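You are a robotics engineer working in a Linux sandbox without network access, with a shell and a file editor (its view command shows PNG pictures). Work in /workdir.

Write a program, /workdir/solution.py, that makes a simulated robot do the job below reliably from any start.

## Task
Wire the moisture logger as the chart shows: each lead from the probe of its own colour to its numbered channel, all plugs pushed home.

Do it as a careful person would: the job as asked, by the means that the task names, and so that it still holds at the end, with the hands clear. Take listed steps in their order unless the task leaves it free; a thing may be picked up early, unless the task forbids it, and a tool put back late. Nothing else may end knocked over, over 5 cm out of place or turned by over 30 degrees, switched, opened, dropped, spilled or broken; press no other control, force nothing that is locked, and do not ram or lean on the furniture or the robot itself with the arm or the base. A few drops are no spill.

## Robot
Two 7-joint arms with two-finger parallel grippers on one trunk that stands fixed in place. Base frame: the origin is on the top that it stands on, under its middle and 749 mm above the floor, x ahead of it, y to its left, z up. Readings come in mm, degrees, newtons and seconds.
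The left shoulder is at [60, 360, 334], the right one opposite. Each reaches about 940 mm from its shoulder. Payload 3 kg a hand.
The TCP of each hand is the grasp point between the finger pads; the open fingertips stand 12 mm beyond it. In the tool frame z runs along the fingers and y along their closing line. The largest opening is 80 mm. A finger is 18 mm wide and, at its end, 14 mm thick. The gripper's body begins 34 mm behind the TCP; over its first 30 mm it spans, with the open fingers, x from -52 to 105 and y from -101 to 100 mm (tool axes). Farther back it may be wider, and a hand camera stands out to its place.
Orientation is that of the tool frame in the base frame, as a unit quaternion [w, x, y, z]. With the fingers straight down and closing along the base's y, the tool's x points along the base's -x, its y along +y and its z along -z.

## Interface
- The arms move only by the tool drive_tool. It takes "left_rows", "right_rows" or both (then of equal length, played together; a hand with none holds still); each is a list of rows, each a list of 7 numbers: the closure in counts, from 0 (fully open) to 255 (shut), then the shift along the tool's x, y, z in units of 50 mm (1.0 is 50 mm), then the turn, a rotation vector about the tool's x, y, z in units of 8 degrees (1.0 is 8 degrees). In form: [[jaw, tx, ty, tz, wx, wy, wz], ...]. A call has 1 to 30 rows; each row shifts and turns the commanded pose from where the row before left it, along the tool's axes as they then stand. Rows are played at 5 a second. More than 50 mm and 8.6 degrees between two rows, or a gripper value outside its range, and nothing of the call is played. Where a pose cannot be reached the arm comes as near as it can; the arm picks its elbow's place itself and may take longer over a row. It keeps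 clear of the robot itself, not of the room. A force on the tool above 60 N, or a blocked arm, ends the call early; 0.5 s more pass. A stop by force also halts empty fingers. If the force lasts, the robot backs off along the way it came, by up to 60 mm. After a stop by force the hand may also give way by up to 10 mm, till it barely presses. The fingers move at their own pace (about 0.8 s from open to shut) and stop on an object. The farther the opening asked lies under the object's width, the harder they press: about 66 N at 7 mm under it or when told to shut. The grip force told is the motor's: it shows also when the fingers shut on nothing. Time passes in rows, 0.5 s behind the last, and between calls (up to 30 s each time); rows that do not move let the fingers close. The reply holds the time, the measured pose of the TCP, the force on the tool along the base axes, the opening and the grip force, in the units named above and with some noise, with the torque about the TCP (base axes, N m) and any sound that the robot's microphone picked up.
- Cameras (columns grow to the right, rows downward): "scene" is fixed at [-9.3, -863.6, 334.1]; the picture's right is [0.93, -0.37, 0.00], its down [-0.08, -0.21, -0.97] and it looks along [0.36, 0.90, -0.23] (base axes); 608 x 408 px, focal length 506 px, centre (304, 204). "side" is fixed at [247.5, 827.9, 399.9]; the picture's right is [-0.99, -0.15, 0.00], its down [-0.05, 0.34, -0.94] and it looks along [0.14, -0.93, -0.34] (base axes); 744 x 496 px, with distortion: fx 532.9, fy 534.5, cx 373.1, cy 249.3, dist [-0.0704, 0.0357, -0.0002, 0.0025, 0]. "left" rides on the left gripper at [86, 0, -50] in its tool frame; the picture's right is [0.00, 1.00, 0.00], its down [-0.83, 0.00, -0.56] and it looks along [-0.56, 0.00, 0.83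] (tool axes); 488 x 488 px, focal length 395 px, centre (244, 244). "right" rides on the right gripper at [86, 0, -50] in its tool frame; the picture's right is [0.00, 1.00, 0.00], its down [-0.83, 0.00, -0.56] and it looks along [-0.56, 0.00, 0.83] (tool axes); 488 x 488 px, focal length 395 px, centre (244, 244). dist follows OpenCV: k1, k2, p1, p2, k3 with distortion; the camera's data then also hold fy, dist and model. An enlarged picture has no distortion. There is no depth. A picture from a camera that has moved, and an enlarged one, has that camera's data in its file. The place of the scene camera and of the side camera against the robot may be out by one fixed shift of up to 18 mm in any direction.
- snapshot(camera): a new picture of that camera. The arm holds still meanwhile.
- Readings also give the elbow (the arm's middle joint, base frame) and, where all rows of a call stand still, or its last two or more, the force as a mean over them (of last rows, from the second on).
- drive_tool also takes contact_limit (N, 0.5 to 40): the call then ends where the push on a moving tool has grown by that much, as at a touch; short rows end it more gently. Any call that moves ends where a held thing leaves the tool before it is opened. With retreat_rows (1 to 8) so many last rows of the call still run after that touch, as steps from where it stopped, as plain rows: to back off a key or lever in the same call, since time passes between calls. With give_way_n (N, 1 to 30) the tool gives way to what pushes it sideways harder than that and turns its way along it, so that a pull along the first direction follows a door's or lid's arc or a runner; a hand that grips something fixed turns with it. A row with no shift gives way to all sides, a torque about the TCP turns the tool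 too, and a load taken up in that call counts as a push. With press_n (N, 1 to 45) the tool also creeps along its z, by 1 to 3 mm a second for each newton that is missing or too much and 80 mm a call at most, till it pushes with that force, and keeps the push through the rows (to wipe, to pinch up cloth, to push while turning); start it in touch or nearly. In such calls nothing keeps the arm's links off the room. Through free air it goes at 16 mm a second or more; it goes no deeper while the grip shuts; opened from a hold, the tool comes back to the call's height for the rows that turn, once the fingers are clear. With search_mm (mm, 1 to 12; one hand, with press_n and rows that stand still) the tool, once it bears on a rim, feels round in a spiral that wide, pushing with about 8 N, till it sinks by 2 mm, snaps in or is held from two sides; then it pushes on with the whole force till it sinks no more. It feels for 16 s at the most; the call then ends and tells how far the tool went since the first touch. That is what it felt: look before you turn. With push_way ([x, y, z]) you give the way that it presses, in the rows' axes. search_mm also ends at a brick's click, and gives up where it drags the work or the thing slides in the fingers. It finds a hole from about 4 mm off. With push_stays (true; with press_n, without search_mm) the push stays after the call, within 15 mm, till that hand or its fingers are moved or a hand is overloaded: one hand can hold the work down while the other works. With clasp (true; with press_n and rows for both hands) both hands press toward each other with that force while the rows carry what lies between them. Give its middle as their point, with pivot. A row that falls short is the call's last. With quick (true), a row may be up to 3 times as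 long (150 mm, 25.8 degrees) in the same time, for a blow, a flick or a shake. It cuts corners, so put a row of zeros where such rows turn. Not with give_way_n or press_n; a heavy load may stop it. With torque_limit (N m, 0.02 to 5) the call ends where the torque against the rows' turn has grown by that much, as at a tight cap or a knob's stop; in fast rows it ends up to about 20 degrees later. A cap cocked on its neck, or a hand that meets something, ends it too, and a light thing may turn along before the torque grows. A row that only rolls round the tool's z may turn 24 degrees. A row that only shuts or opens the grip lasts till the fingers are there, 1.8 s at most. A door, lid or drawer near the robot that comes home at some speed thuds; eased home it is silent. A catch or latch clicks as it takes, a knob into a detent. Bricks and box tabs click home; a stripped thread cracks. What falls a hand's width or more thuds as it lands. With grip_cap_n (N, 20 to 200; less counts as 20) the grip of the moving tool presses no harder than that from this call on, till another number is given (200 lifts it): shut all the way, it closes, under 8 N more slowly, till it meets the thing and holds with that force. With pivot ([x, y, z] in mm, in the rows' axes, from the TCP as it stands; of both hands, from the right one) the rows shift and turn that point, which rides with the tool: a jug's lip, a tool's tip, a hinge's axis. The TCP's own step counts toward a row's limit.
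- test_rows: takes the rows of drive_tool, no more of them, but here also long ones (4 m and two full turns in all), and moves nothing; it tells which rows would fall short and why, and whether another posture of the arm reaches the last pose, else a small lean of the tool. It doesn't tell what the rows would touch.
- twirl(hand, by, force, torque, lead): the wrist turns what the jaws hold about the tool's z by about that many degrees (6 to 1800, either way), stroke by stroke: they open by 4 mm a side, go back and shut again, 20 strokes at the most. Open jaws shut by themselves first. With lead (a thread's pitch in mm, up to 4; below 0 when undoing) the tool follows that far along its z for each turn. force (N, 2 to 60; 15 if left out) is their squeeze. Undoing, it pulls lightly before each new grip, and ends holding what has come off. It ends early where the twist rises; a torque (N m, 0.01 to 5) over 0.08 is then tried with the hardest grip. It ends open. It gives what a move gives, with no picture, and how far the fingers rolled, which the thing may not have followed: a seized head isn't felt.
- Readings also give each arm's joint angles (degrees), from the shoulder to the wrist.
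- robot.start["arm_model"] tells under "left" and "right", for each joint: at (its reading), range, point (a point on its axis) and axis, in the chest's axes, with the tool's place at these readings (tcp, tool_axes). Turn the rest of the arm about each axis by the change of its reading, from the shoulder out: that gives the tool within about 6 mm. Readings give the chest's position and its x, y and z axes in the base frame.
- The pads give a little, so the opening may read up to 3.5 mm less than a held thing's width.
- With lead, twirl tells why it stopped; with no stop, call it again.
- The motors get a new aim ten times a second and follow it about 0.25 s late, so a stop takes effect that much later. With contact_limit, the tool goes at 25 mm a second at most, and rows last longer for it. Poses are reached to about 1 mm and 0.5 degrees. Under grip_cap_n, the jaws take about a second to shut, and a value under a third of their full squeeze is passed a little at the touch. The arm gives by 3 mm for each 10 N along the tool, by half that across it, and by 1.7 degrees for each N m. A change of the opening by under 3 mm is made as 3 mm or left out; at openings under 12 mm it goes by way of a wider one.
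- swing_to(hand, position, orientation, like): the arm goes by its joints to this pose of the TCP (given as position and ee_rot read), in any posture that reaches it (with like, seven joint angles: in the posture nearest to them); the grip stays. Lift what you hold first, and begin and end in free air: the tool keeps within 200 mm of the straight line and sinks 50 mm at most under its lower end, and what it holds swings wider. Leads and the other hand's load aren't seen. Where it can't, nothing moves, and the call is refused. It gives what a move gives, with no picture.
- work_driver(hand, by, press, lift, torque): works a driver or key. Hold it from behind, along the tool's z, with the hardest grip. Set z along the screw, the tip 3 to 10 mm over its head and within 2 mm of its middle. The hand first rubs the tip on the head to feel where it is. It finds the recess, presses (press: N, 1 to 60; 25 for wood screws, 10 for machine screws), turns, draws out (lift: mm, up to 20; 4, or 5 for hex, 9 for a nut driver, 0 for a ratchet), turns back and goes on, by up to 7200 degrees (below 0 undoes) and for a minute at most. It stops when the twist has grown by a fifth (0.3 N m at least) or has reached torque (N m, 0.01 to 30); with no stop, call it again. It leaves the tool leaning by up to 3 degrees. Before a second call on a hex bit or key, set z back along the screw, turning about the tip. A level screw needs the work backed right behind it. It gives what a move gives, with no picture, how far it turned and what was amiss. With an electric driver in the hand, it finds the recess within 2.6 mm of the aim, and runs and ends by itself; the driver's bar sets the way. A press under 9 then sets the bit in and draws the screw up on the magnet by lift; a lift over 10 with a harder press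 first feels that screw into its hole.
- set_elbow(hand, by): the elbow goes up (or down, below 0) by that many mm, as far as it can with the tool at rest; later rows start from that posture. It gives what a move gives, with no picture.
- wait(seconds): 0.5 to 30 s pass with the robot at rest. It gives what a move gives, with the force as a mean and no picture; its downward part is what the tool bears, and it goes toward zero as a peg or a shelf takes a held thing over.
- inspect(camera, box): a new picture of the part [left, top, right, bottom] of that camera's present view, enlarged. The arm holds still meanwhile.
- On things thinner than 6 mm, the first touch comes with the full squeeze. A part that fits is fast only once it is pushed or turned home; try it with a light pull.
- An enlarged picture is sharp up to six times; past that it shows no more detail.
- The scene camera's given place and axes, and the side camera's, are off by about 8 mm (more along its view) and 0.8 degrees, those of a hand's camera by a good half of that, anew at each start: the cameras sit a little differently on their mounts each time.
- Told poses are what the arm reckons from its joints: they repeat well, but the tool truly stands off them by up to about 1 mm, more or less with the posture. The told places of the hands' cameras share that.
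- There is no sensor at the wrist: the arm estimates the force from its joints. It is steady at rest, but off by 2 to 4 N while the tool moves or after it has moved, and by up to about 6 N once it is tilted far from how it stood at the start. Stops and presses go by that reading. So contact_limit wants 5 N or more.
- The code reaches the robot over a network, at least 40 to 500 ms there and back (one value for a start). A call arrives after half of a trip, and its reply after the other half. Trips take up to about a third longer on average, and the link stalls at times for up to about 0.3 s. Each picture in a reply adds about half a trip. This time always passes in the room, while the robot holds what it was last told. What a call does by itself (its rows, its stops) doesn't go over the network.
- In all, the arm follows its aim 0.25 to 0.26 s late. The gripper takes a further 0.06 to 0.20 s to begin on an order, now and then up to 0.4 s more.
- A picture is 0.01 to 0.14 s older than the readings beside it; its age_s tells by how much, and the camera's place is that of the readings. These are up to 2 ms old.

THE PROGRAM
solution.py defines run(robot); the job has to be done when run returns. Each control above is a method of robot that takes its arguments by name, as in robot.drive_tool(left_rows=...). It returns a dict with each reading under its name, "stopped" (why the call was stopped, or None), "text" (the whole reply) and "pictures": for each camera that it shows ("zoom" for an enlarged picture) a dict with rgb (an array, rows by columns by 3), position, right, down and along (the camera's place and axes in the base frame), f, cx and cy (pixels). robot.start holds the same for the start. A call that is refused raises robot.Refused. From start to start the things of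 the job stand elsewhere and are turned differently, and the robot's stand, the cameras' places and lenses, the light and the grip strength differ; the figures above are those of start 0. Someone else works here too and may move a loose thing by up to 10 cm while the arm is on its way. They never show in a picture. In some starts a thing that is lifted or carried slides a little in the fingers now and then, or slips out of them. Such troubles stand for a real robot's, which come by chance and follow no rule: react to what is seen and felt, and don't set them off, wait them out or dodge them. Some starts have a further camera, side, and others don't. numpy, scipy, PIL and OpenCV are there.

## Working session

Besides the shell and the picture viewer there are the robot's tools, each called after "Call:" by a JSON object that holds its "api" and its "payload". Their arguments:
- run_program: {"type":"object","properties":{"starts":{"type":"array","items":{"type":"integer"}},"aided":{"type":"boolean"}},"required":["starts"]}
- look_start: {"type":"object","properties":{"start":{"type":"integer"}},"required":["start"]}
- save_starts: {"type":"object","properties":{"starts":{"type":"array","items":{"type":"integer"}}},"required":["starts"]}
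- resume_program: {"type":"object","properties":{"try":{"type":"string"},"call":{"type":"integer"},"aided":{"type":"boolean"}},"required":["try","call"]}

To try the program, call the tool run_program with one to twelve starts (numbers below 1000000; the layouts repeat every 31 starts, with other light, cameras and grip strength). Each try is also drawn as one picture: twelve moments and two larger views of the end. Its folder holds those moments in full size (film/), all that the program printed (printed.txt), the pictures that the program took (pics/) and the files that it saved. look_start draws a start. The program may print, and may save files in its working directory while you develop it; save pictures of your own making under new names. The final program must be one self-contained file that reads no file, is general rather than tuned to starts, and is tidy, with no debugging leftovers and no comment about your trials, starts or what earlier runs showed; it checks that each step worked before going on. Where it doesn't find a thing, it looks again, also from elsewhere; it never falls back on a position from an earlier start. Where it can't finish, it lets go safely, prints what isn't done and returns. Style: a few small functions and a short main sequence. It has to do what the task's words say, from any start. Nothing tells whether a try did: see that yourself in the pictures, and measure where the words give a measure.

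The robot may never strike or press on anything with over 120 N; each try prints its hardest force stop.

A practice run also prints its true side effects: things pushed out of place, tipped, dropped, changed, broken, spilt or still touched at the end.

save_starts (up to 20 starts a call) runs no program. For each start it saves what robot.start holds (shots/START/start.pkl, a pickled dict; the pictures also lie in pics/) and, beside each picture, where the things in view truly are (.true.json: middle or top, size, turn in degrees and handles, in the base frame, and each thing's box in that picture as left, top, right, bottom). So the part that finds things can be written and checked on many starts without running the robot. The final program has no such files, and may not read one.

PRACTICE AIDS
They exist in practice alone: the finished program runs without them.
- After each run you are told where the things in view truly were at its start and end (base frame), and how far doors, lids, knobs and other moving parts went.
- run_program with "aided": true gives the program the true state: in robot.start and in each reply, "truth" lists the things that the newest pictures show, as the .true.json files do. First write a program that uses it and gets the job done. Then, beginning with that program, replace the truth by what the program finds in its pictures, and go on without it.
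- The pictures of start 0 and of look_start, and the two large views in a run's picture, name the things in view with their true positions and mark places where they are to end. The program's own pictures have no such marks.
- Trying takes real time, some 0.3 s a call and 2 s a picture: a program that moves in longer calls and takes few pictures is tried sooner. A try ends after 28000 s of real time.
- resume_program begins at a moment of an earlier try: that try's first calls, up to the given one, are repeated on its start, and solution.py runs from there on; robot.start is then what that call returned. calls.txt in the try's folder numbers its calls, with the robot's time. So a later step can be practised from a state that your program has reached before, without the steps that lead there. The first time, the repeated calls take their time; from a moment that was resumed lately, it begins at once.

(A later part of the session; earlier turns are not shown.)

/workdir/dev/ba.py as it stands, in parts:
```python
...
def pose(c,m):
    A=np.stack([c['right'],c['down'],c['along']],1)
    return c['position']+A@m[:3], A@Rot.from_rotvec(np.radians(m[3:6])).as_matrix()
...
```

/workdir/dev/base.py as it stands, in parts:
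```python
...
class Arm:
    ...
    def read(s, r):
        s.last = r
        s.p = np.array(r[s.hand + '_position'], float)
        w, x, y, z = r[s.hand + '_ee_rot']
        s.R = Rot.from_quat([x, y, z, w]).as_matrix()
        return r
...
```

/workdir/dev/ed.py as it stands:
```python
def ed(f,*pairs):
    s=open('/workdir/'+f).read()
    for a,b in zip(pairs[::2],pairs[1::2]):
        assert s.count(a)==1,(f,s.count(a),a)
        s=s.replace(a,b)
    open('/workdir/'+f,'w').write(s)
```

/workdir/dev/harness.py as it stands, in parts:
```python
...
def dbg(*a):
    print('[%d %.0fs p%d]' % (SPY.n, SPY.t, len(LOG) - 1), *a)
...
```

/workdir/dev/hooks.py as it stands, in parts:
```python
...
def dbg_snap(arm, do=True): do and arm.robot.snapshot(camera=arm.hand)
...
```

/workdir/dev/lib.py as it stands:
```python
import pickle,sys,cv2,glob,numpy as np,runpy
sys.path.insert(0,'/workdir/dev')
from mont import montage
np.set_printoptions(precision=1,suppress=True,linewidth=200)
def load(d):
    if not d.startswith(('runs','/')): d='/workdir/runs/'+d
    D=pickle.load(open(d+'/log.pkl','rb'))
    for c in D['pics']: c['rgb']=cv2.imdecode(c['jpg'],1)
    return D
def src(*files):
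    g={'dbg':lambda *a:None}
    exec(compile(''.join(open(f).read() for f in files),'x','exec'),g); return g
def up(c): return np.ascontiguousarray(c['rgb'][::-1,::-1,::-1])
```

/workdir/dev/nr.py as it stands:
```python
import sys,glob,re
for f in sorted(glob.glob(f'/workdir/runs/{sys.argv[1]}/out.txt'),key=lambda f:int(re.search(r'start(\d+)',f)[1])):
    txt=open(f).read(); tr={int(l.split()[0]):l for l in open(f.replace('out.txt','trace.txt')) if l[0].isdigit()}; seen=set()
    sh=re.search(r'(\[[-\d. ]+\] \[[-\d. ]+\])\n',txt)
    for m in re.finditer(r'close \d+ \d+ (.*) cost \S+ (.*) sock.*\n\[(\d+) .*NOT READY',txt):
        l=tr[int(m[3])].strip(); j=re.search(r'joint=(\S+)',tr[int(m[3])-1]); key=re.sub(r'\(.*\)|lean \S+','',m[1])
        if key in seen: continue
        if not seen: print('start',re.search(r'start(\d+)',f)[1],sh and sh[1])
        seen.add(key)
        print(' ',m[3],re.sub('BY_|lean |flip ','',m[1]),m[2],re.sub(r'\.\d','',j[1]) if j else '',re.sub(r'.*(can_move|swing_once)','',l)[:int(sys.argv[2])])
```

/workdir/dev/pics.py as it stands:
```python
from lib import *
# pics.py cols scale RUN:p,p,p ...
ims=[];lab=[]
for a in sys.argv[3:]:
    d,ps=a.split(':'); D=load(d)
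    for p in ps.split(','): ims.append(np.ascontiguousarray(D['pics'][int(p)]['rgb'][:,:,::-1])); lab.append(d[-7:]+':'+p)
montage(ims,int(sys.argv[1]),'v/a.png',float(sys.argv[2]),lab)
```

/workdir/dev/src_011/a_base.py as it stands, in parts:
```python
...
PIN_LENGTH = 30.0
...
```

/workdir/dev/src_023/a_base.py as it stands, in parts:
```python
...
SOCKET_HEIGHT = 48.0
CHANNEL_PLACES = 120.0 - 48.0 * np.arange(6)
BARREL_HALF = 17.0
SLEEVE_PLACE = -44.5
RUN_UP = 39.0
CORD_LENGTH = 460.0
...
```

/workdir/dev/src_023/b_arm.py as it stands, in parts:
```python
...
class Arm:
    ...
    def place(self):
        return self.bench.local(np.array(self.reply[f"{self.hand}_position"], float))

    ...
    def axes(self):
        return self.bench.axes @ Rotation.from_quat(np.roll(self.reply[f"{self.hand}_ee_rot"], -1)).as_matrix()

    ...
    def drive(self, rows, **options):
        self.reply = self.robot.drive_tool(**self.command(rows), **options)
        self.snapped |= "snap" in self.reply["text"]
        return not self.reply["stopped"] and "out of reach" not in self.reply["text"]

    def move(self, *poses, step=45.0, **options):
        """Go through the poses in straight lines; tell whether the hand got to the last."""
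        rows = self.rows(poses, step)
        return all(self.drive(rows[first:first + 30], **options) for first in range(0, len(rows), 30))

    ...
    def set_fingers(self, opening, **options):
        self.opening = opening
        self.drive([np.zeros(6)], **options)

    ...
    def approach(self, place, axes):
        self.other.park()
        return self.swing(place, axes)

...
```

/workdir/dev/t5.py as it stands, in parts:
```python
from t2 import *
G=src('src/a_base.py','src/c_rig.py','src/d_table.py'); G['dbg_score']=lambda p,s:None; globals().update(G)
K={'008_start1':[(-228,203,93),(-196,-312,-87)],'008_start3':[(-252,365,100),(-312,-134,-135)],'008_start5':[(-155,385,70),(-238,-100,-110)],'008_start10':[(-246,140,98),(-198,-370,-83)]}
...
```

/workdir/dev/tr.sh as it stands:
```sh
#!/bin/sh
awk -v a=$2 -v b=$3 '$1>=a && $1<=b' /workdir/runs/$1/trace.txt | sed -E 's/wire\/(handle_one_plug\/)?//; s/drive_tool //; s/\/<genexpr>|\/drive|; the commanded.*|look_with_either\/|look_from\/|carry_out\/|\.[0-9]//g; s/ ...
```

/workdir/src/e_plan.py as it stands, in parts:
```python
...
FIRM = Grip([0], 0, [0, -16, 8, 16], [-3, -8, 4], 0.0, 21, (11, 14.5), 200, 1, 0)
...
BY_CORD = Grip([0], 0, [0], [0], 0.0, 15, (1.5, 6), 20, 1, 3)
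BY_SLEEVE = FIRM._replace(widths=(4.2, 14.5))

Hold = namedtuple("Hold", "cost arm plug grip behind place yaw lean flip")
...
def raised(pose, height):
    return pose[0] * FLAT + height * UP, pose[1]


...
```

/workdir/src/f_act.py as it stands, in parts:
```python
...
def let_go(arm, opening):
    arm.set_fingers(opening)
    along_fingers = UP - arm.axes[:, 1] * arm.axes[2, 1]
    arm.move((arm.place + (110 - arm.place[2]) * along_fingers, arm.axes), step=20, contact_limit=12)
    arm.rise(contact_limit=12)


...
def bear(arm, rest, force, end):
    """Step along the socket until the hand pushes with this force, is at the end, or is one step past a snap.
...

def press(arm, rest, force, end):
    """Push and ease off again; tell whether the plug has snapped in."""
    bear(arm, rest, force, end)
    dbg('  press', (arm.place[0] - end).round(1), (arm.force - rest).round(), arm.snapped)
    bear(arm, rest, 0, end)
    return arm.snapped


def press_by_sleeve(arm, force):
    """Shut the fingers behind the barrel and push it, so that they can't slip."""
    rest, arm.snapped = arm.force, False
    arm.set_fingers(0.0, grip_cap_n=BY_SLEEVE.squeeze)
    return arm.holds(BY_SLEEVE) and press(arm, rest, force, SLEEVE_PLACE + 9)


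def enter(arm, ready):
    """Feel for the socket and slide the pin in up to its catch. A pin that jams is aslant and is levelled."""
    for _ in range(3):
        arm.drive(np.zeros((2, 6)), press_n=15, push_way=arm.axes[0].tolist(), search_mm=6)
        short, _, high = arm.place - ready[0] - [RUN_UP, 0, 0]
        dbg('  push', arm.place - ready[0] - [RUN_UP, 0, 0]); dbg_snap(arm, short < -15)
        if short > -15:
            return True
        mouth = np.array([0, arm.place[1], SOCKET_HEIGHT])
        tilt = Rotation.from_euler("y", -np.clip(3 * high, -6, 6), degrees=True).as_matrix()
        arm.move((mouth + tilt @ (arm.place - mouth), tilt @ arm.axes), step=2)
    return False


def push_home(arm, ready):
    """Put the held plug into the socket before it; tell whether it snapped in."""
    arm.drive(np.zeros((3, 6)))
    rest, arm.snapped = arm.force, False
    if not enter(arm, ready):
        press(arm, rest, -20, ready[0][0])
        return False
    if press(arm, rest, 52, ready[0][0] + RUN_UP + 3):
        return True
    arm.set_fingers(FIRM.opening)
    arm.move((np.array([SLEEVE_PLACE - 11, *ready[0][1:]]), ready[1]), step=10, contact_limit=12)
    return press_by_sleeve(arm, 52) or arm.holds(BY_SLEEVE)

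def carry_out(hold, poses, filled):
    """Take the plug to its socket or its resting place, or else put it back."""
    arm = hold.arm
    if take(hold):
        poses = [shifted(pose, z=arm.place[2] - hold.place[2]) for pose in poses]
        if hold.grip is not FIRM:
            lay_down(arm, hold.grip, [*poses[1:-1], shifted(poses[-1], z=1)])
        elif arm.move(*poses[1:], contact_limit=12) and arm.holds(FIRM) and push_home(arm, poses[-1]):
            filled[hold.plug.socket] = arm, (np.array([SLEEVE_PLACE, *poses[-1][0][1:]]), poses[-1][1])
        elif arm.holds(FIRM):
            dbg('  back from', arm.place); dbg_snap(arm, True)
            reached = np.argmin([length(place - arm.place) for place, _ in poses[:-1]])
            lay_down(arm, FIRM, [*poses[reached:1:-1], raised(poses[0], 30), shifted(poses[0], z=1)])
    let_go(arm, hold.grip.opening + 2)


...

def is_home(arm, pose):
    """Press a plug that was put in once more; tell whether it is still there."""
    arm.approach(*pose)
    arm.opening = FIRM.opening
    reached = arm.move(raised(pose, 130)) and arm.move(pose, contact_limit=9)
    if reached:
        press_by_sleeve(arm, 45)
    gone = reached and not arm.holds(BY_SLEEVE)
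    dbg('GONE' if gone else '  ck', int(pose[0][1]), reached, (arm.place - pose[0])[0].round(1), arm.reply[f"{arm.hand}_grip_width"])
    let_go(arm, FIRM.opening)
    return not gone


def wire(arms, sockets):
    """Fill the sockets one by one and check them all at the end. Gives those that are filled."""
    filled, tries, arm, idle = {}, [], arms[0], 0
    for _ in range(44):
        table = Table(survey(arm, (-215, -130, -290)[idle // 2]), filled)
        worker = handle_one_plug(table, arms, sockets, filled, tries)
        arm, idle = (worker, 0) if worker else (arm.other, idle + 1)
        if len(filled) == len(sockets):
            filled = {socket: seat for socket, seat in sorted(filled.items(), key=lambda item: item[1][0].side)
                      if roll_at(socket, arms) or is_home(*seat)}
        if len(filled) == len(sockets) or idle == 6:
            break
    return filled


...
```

View /workdir/v/a.png

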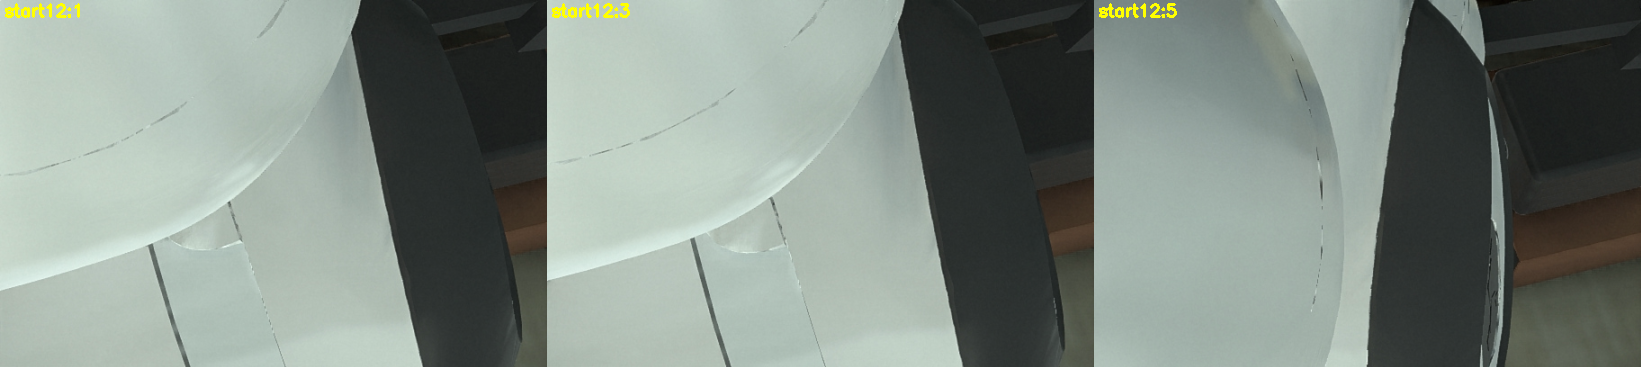

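```bash
cd /workdir && cat > /tmp/e1.py <<'EOF'
import sys,re; sys.path.insert(0,'/workdir/dev')
from ed import ed
s=open('/workdir/src/f_act.py').read()
a=s.index('def press(arm'); b=s.index('def carry_out')
s=s[:a]+'''def press(arm, rest, force, end):
    """Push and ease off again; tell how far the hand got."""
    bear(arm, rest, force, end)
    reached = arm.place[0]
    dbg('  press', (arm.place[0] - end).round(1), (arm.force - rest).round(), arm.snapped)
    bear(arm, rest, 0, end)
    return reached


def press_from_behind(arm, force):
    """Push the barrel with the fingers narrowed behind it, where they can't slip; tell whether it is home."""
    rest, arm.snapped = arm.force, False
    arm.set_fingers(6.0, grip_cap_n=FIRM.squeeze)
    return -5 < press(arm, rest, force, SLEEVE_PLACE + 10) - SLEEVE_PLACE < 9 or arm.snapped


def enter(arm, ready):
    """Feel for the socket and slide the pin in up to its catch; tell how far the plug is short of home.

    A pin that jams is aslant, the more the sooner it jams, and is levelled.
    """
    for attempt in range(3):
        arm.drive(np.zeros((2, 6)), press_n=15, push_way=arm.axes[0].tolist(), search_mm=6)
        short, _, low = ready[0] + [RUN_UP, 0, 0] - arm.place
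        dbg('  push', arm.place - ready[0] - [RUN_UP, 0, 0]); dbg_snap(arm, short > 15)
        if short < 15 or attempt == 2:
            return short
        mouth = np.array([0, arm.place[1], SOCKET_HEIGHT])
        tilt = Rotation.from_euler("y", np.sign(low - 2) * 30 / max(5, PIN_LENGTH - short), degrees=True).as_matrix()
        arm.move((mouth + tilt @ (arm.place - mouth), tilt @ arm.axes), step=2)


def push_home(arm, ready):
    """Put the held plug into the socket before it, or else back it out; tell whether it is in."""
    arm.drive(np.zeros((3, 6)))
    rest, arm.snapped = arm.force, False
    short = enter(arm, ready)
    if short > PIN_LENGTH - 10:
        press(arm, rest, -25, ready[0][0])
        return False
    press(arm, rest, 52, ready[0][0] + RUN_UP + 3)
    if not arm.snapped:
        arm.set_fingers(FIRM.opening)
        arm.move(behind_barrel(ready, short + 3), step=10, contact_limit=12)
        press_from_behind(arm, 52)
    return True


def behind_barrel(ready, gap):
    return np.array([SLEEVE_PLACE - gap, *ready[0][1:]]), ready[1]


'''+s[b:]
a=s.index('def is_home'); b=s.index('def wire')
s=s[:a]+'''def is_home(arm, pose):
    """Press a plug that was put in once more, if the fingers get to it; tell whether it is still home."""
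    arm.approach(*pose)
    arm.opening = FIRM.opening
    reached = arm.move(raised(pose, 130)) and arm.move(pose, contact_limit=9)
    home = not reached or press_from_behind(arm, 45)
    dbg('  ck' if home else 'GONE', int(pose[0][1]), reached, arm.reply[f"{arm.hand}_grip_width"])
    let_go(arm, FIRM.opening)
    return home


'''+s[b:]
open('/workdir/src/f_act.py','w').write(s)
ed('src/f_act.py',"arm, (np.array([SLEEVE_PLACE, *poses[-1][0][1:]]), poses[-1][1])","arm, behind_barrel(poses[-1], 9)")
ed('src/e_plan.py',"BY_SLEEVE = FIRM._replace(widths=(4.2, 14.5))\n","")
ed('src/a_base.py',"BARREL_HALF = 17.0\n","BARREL_HALF = 17.0\nPIN_LENGTH = 30.0\n")
EOF
python3 /tmp/e1.py; grep -A1 "close.*green.*ENDS" runs/023_start6/out.txt | grep -v "^--" | tail -10 | cut -c1-125; grep -A1 "close.*green.*ENDS" runs/023_start{8,0}/out.txt -h | cut -c1-125;  grep -A1 "close 0.*white.*ENDS" runs/023_start13/out.txt | cut -c1-125; sh dev/tr.sh 023_start6 444 451 250; sh dev/tr.sh 023_start8 161 165 250; sh dev/tr.sh 023_start8 593 596 250
```

```text
[360 691s p60]  close 5 7 green (-56,-242,-92) BY_ENDS  left lean 18 flip 0 cost 2.8 -> (-170,-220) sock -72
[366 706s p60]   took [ 0.6  0.4 36.2] 0.0
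[384 742s p65]  close 5 7 green (-130,253,86) BY_ENDS  right lean 0 flip 0 cost 2.5 -> (-185,220) sock 220
[391 754s p65]   took [0.4 0.8 1.9] 32.8
[441 869s p75]  close 6 6 green (-36,-199,-74) BY_ENDS  left lean 18 flip 0 cost 3.6 -> (-125,-120) sock -72
[447 884s p75]   took [-0.2 -0.5 41.1] 0.0
[464 915s p80]  close 6 6 green (-35,-199,-73) BY_ENDS  left lean 18 flip 180 cost 3.6 -> (-125,-120) sock -72
[470 925s p80]   took [-0.5  0.5 43.3] 0.0
[513 1015s p90]  close 6 6 green (-37,-201,-71) BY_ENDS  right lean 18 flip 0 cost 4.0 -> (-125,-80) sock -72
[519 1027s p90]   took [-0.6 -0.2 41.9] 0.0
[157 271s p29]  close 2 10 green (-31,306,71) BY_ENDS  left lean 34 flip 180 cost 4.3 -> (-200,140) sock 220
[164 286s p29]   took [-1.7 -2.1  3.8] 0.0
--
[91 119s p19]  close 0 12 green (-77,310,113) BY_ENDS  right lean 18 flip 180 cost 2.8 -> (-140,260) sock 221
[98 133s p19]   took [-0.3  0.9 -0. ] 32.8
--
[190 320s p29]  close 1 11 green (-43,-166,-61) BY_ENDS  right lean 18 flip 0 cost 3.7 -> (-140,-180) sock -72
[197 338s p29]   took [-2.8  0.6  1.1] 19.5
--
[288 556s p44]  close 2 10 green (-66,-128,-69) BY_ENDS  left lean 0 flip 0 cost 2.7 -> (-215,-160) sock -72
[295 572s p44]   took [ 0.1 -0.   1.7] 32.8
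[91 115s p19]  close 0 12 white (-14,-287,-81) BY_ENDS  right lean 18 flip 0 cost 4.0 -> (-161,-100) sock -310
[98 131s p19]   took [-0.5  1.7  1.5] 0.4
444 875 test_rows left get_ready/can_move  every row is in reach
445 878 left take/move posit=[454,-226,88] ft_fo=[0,2,-1] grip_=45 joint=[60,42,-2,95,-24,34,79]
446 880 left take/move posit=[452,-228,58] ft_fo=[0,-1,0] grip_=45 joint=[60,45,-3,95,-24,31,80] stopped in row 3 (left hand): the force on the tool changed by as much as was asked
447 883 left take/set_fingers posit=[452,-226,59] ft_fo=[-0,-1,-0] grip_=0 joint=[60,45,-3,95,-24,32,80]
448 883 snapshot None take/dbg_snap  pic 76
449 884 left let_go/set_fingers posit=[451,-208,60] ft_fo=[-3,3,3] grip_=40 joint=[60,43,-4,98,-25,32,80]  stopped in row 1 (left hand): the force on the tool passed its limit at 74 N (the readings are from after the stop)
450 885 left let_go/move posit=[452,-207,62] ft_fo=[-2,6,6] grip_=46 joint=[60,43,-4,98,-25,32,80]  stopped in row 1 (left hand): the force on the tool changed by as much as was asked
451 897 left let_go/rise/move posit=[424,-167,332] ft_fo=[-0,0,2] grip_=47 joint=[59,12,-0,104,-19,56,70] 
161 280 left take/move posit=[454,314,91] ft_fo=[0,1,0] grip_=44 joint=[3,8,1,149,-158,12,-14]
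162 283 left take/move posit=[453,314,33] ft_fo=[-0,-0,0] grip_=44 joint=[1,18,3,147,-162,21,-9]
163 284 left take/move posit=[453,313,19] ft_fo=[0,1,2] grip_=44 joint=[1,21,4,146,-163,22,-8]
164 285 left take/set_fingers posit=[452,312,24] ft_fo=[-4,-2,13] grip_=0 joint=[2,20,3,147,-162,22,-9]  stopped in row 1 (left hand): the force on the tool passed its limit at 60 N (the readings are from after the stop)
165 285 snapshot None take/dbg_snap  pic 30
593 1256 right take/move posit=[236,-148,90] ft_fo=[2,-1,-0] grip_=20 joint=[46,-5,4,167,-8,33,-10] 
594 1259 right take/move posit=[236,-149,23] ft_fo=[1,-0,-0] grip_=20 joint=[46,12,1,165,-19,19,-2] 
595 1261 right take/move posit=[237,-148,11] ft_fo=[1,-0,2] grip_=20 joint=[47,15,0,164,-21,16,-0]  stopped in row 6 (right hand): the force on the tool passed its limit at 60 N (the readings are from after the stop)
596 1262 right take/set_fingers posit=[237,-148,11] ft_fo=[1,0,-0] grip_=12 joint=[47,15,0,164,-21,16,-0] 
```

```bash
cd /workdir && python3 dev/pics.py 4 0.9 023_start6:60,61,75,76,80,81 023_start8:29,30 023_start13:19,20 023_start0:29,30
```

```text
(no output)
```

View /workdir/v/a.png

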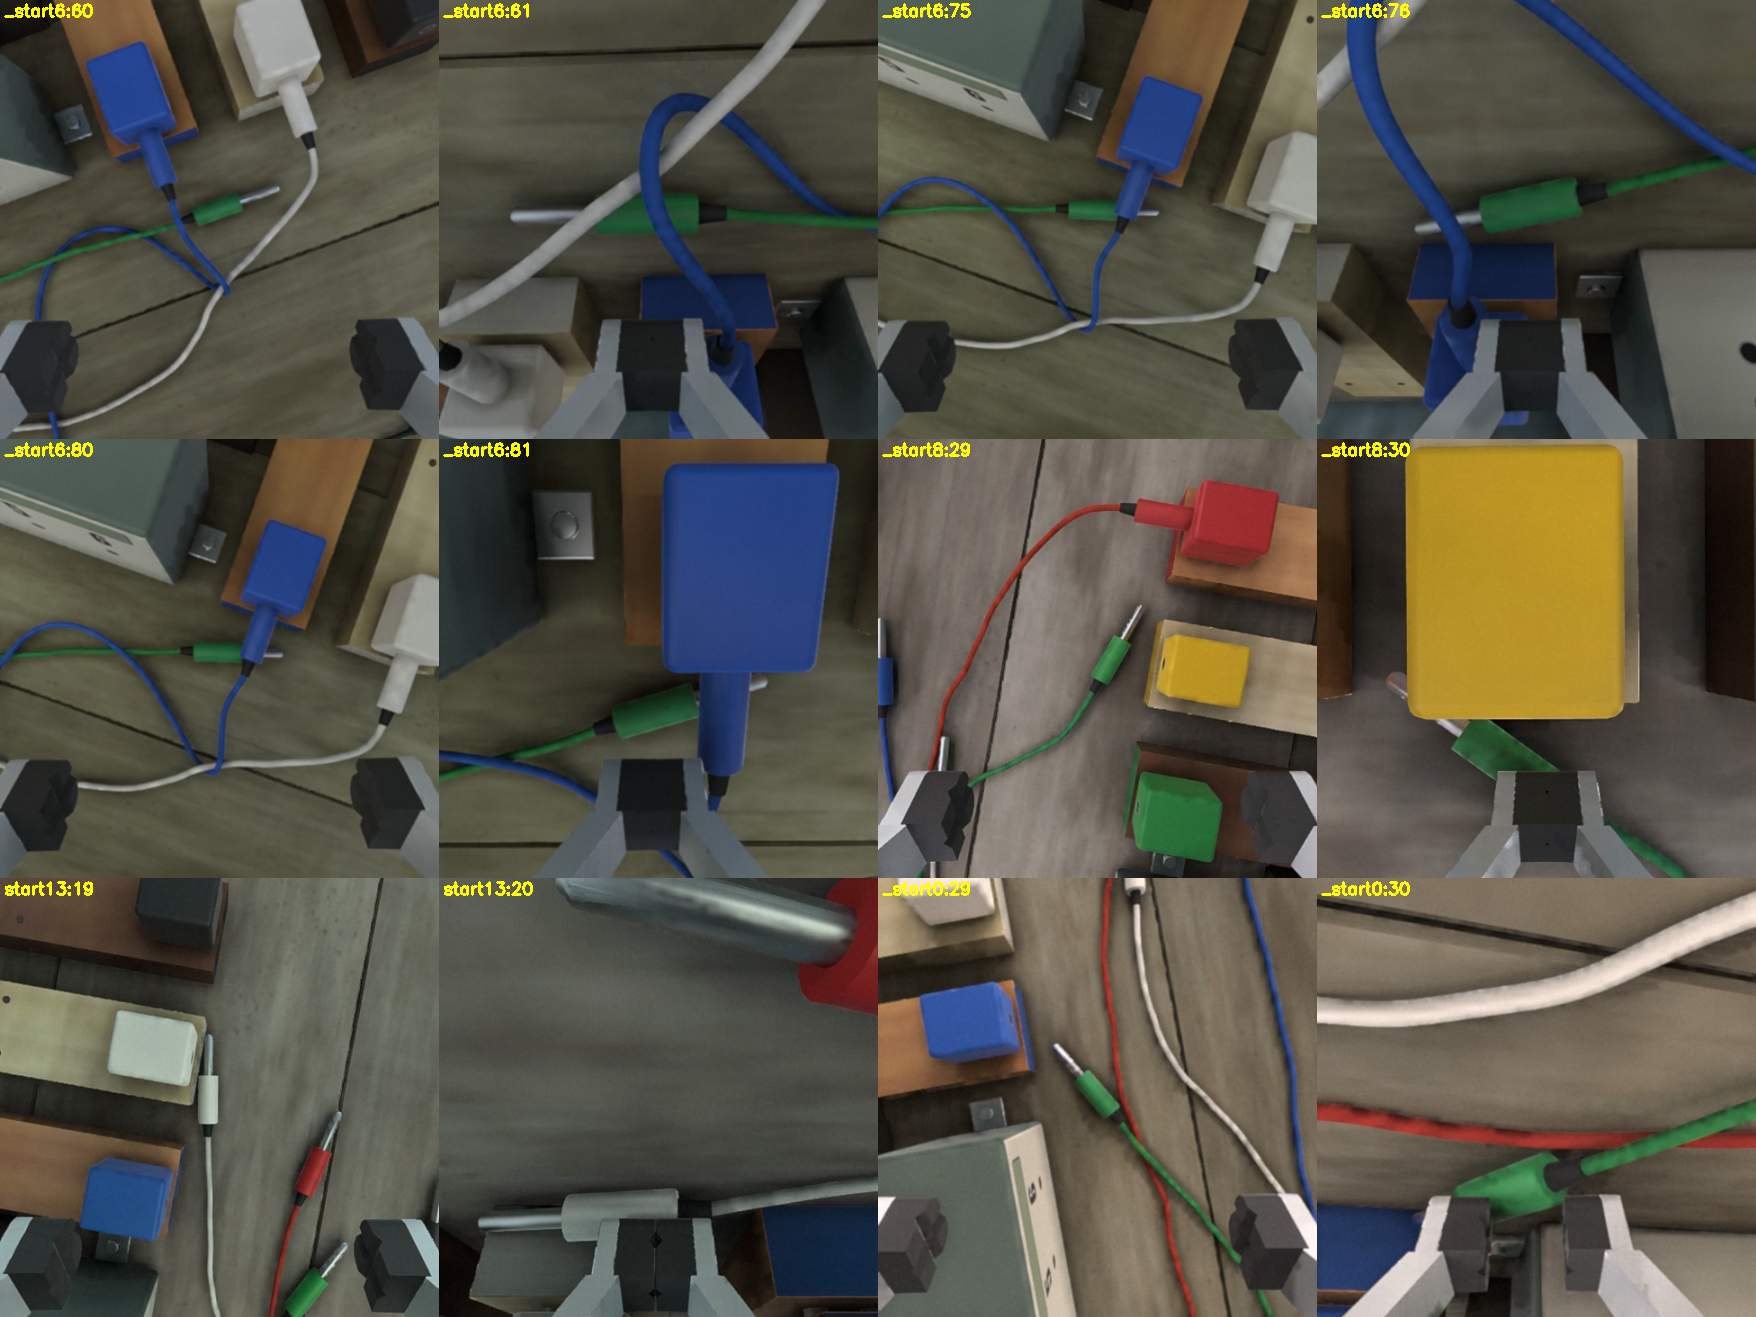

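```bash
cd /workdir && for s in 0 7 8 9 11 12; do grep -B2 "laid False" runs/023_start$s/out.txt | grep "close\|laid" | grep -v "^--" | sed -E 's/ +/ /g; s/cost [0-9.]+//' | paste - - | cut -c1-170 | sed "s/^/$s /" | grep -v CORD; done; grep -h -B2 "back from" runs/023_start{1,6,8}/out.txt | cut -c1-120; python3 dev/nr.py '023_*' 150
```

```text
0 [573 1225s p85] close 6 6 red (-136,-29,-85) BY_ENDS right lean 0 flip 0  -> (-221,19) sock 72	[583 1251s p86] laid False [36.3 -2.6 6.1] 32.8
0 [600 1283s p91] close 6 6 red (-150,19,-66) BY_ENDS right lean 0 flip 0  -> (-230,20) sock 72	[610 1302s p92] laid False [73.1 27.9 3. ] 32.8
0 [627 1334s p97] close 6 6 red (-151,44,-62) BY_SIDES right lean 0 flip 180  -> (-215,40) sock 72	[637 1351s p98] laid False [57.6 20.4 -0.2] 12.5
0 [1043 2214s p166] laid False [180.6 -38.4 1. ] 3.1	
7 [642 1372s p111] close 11 1 black (-346,-113,-114) BY_SIDES right lean 34 flip 180  -> (-215,0) sock -400	[652 1409s p112] laid False [-0.4 -0.2 1.3] 12.8
8 [378 776s p70] close 6 6 red (-127,-36,-87) BY_SIDES right lean 0 flip 180  -> (-245,20) sock 72	[388 801s p71] laid False [63.2 -8.1 3.9] 12.9
9 [162 265s p29] close 1 11 green (-74,-204,-89) BY_ENDS right lean 18 flip 180  -> (-215,-160) sock -72	[172 282s p30] laid False [140.5 -43.9 0. ] 32.8
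9 [716 1469s p110] close 10 2 white (-128,210,100) BY_SIDES right lean 16 flip 0  -> (-202,209) sock 24	[726 1493s p111] laid False [ 31.2 -14.2 23.7] 12.7
9 [743 1522s p116] close 10 2 white (-138,192,96) BY_SIDES right lean 16 flip 0  -> (-199,171) sock 24	[753 1538s p117] laid False [ 72.5 -23.3 2. ] 13.5
9 [770 1569s p122] close 10 2 white (-123,160,101) BY_ENDS right lean 0 flip 0  -> (-200,140) sock 24	[780 1588s p123] laid False [85. 6.4 3.4] 32.8
11 [301 611s p49] close 4 8 green (-55,-182,-91) BY_ENDS right lean 0 flip 0  -> (-191,-20) sock -72	[311 629s p50] laid False [ 130.5 -162.2 -0.3] 32.8
12 [201 415s p34] close 2 10 green (-82,-171,-111) BY_ENDS right lean 0 flip 0  -> (-185,-60) sock -72	[211 446s p35] laid False [-0.4 0.5 0.1] 32.8
[252 484s p44]  close 2 10 green (-140,-19,-66) FIRM  right lean 8 flip 180 cost 0.1 -> (-59,-72) sock -72
[259 497s p44]   took [-0.4  0.3  0.4] 12.8
[261 498s p45]   back from [-143.4  -13.1   13.6]
--
[600 1216s p105]  close 7 5 black (-187,-443,-44) FIRM  right lean -16 flip 0 cost 0.8 -> (-59,-400) sock -400
[607 1228s p105]   took [0.4 0.1 0.8] 12.4
[609 1230s p106]   back from [-188.6 -440.4   15.3]
--
[320 647s p59]  close 5 7 white (-139,134,91) FIRM  left lean 16 flip 180 cost 0.5 -> (-59,24) sock 24
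[327 660s p59]   took [ 0.3 -1.1  0.7] 13.3
[329 666s p60]   back from [-137.    88.1   89.8]
start 0 [-381.7  389.4] [-470.6 -325.1]
  1032 black (-24,-408,-5) CORD 255 left 0 0 -> (-343,-165) [64,16,-1,97,0,66,-18]   left hand would fall short: row 11 (row 11: the arm would meet the robot's body; short by 80.0 mm and 1.0 degrees; no clear posture reaches the last
  1034 black (-24,-408,-5) CORD 270 left 0 0 -> (-354,-156) [64,16,-1,97,0,66,-14]   left hand would fall short: row 11 (row 11: the arm would meet the robot's body; short by 79.0 mm and 0.0 degrees; no clear posture reaches the last
start 4 [-460.4  335.9] [-378.1 -379.3]
  582 blue (-218,-292,-88) FIRM  left 16 0 -> (-59,-220) [53,9,8,110,9,47,-38]   left hand would fall short: row 2 (row 2: the arm would meet the robot's body; short by 98.0 mm and 0.0 degrees; another posture of the arm reaches 
start 8 [-419.8  384.1] [-478.6 -333.5]
  561 black (-312,-202,-115) FIRM  right 16 180 -> (-64,-400) [46,-33,0,148,-5,80,-21]   right hand would fall short: row 9 (row 9: joint 3, 7 at its end (1 is at the shoulder); short by 42.0 mm and 18.0 degrees; another posture of the a
start 9 [-421.9  423.4] [-400.9 -296.3]
  688 white (-236,-166,-107) FIRM  right 16 180 -> (-59,-310) [41,-34,0,149,-7,79,-27]   right hand would fall short: row 5 (row 5: the arm would meet the robot's body; short by 105.0 mm and 0.0 degrees; another posture of the arm reache
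start 11 [-407.3  485.8] [-384.  -233.8]
  623 green (-231,-157,-82) SIDES  right 34 180 -> (-216,-91) [43,-30,0,148,-26,85,-45]   right hand would fall short: row 1, 2, 3, 4, 10 (row 1: the arm would meet the robot's body; short by 36.0 mm and 0.0 degrees; another posture of th
start 12 [-381.9  391.8] [-461.8 -323.7]
  794 black (-230,-232,118) FIRM  right 16 180 -> (-59,-401) [14,-42,3,155,18,72,65]   right hand would fall short: row 9, 10, 11 (row 9: joint 1, 3 at its end (1 is at the shoulder); short by 10.0 mm and 18.0 degrees; another posture 
start 13 [-426.8  406.3] [-391.3 -312.8]
  647 yellow (-318,285,70) SIDES  left 34 180 -> (-290,240) [66,-28,0,146,-24,87,-40]   left hand would fall short: row 1, 2, 3, 4, 5, 6, 7, 10, 11 (row 1: the arm would meet the robot's body; short by 36.0 mm and 0.0 degrees; another p
  760 blue (-255,-281,-107) SIDES  right 34 180 -> (-245,-180) [-7,-26,26,141,-9,89,-36]   right hand would fall short: row 1, 2, 5, 6, 7, 8, 9, 10 (row 1: joint 2, 4 at its end (1 is at the shoulder); short by 11.0 mm and 0.0 degrees; ano
```

```bash
cd /workdir && python3 dev/pics.py 6 0.65 023_start0:85,87,91,93,97,99 023_start9:110,112,116,118,29,31 023_start8:70,72 023_start11:49,51 023_start1:44,46;  sh dev/tr.sh 023_start9 170 171 200 | grep -v snap; sh dev/tr.sh 023_start11 307 311 200| grep -v snap; sh dev/tr.sh 023_start1 258 261 200| grep -v snap; sh dev/tr.sh 023_start6 606 609 200| grep -v snap
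```

```text
171 281 right lay_down/move posit=[388,-277,18] ft_fo=[0,0,0] grip_=32 joint=[81,38,-56,147,60,47,-29] stopped in row 1 (right hand): the force on the tool changed by as much as was asked
307 623 right take/move posit=[385,-318,18] ft_fo=[-0,1,1] grip_=45 joint=[8,17,-0,165,-0,-2,10] stopped in row 6 (right hand): the force on the tool changed by as much as was asked
308 625 right take/set_fingers posit=[384,-318,19] ft_fo=[-1,0,2] grip_=32 joint=[7,16,-0,165,-0,-2,11]
310 628 right lay_down/move posit=[384,-318,18] ft_fo=[0,0,0] grip_=32 joint=[75,30,-48,156,85,22,-50] stopped in row 1 (right hand): the force on the tool changed by as much as was asked
311 629 right lay_down/move posit=[385,-318,19] ft_fo=[0,-0,0] grip_=32 joint=[75,30,-48,156,85,22,-50]
258 496 right take/move posit=[337,130,8] ft_fo=[1,-1,4] grip_=21 joint=[58,37,2,115,-3,34,-3]
259 497 right take/set_fingers posit=[337,130,8] ft_fo=[0,-1,6] grip_=12 joint=[58,37,2,115,-3,34,-3]
261 498 right move posit=[338,133,8] ft_fo=[1,1,1] grip_=12 joint=[58,38,2,114,-3,34,-3] stopped in row 1 (right hand): the force on the tool changed by as much as was asked
606 1226 right take/move posit=[306,-471,9] ft_fo=[1,1,1] grip_=20 joint=[-27,15,3,164,16,15,1]  stopped in row 6 (right hand): the force on the tool changed by as much as was asked
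607 1227 right take/set_fingers posit=[306,-471,9] ft_fo=[1,1,1] grip_=12 joint=[-27,15,3,164,16,15,1] 
609 1230 right move posit=[306,-471,9] ft_fo=[0,0,0] grip_=12 joint=[44,31,-53,159,68,37,-33]  stopped in row 1 (right hand): the force on the tool changed by as much as was asked
```

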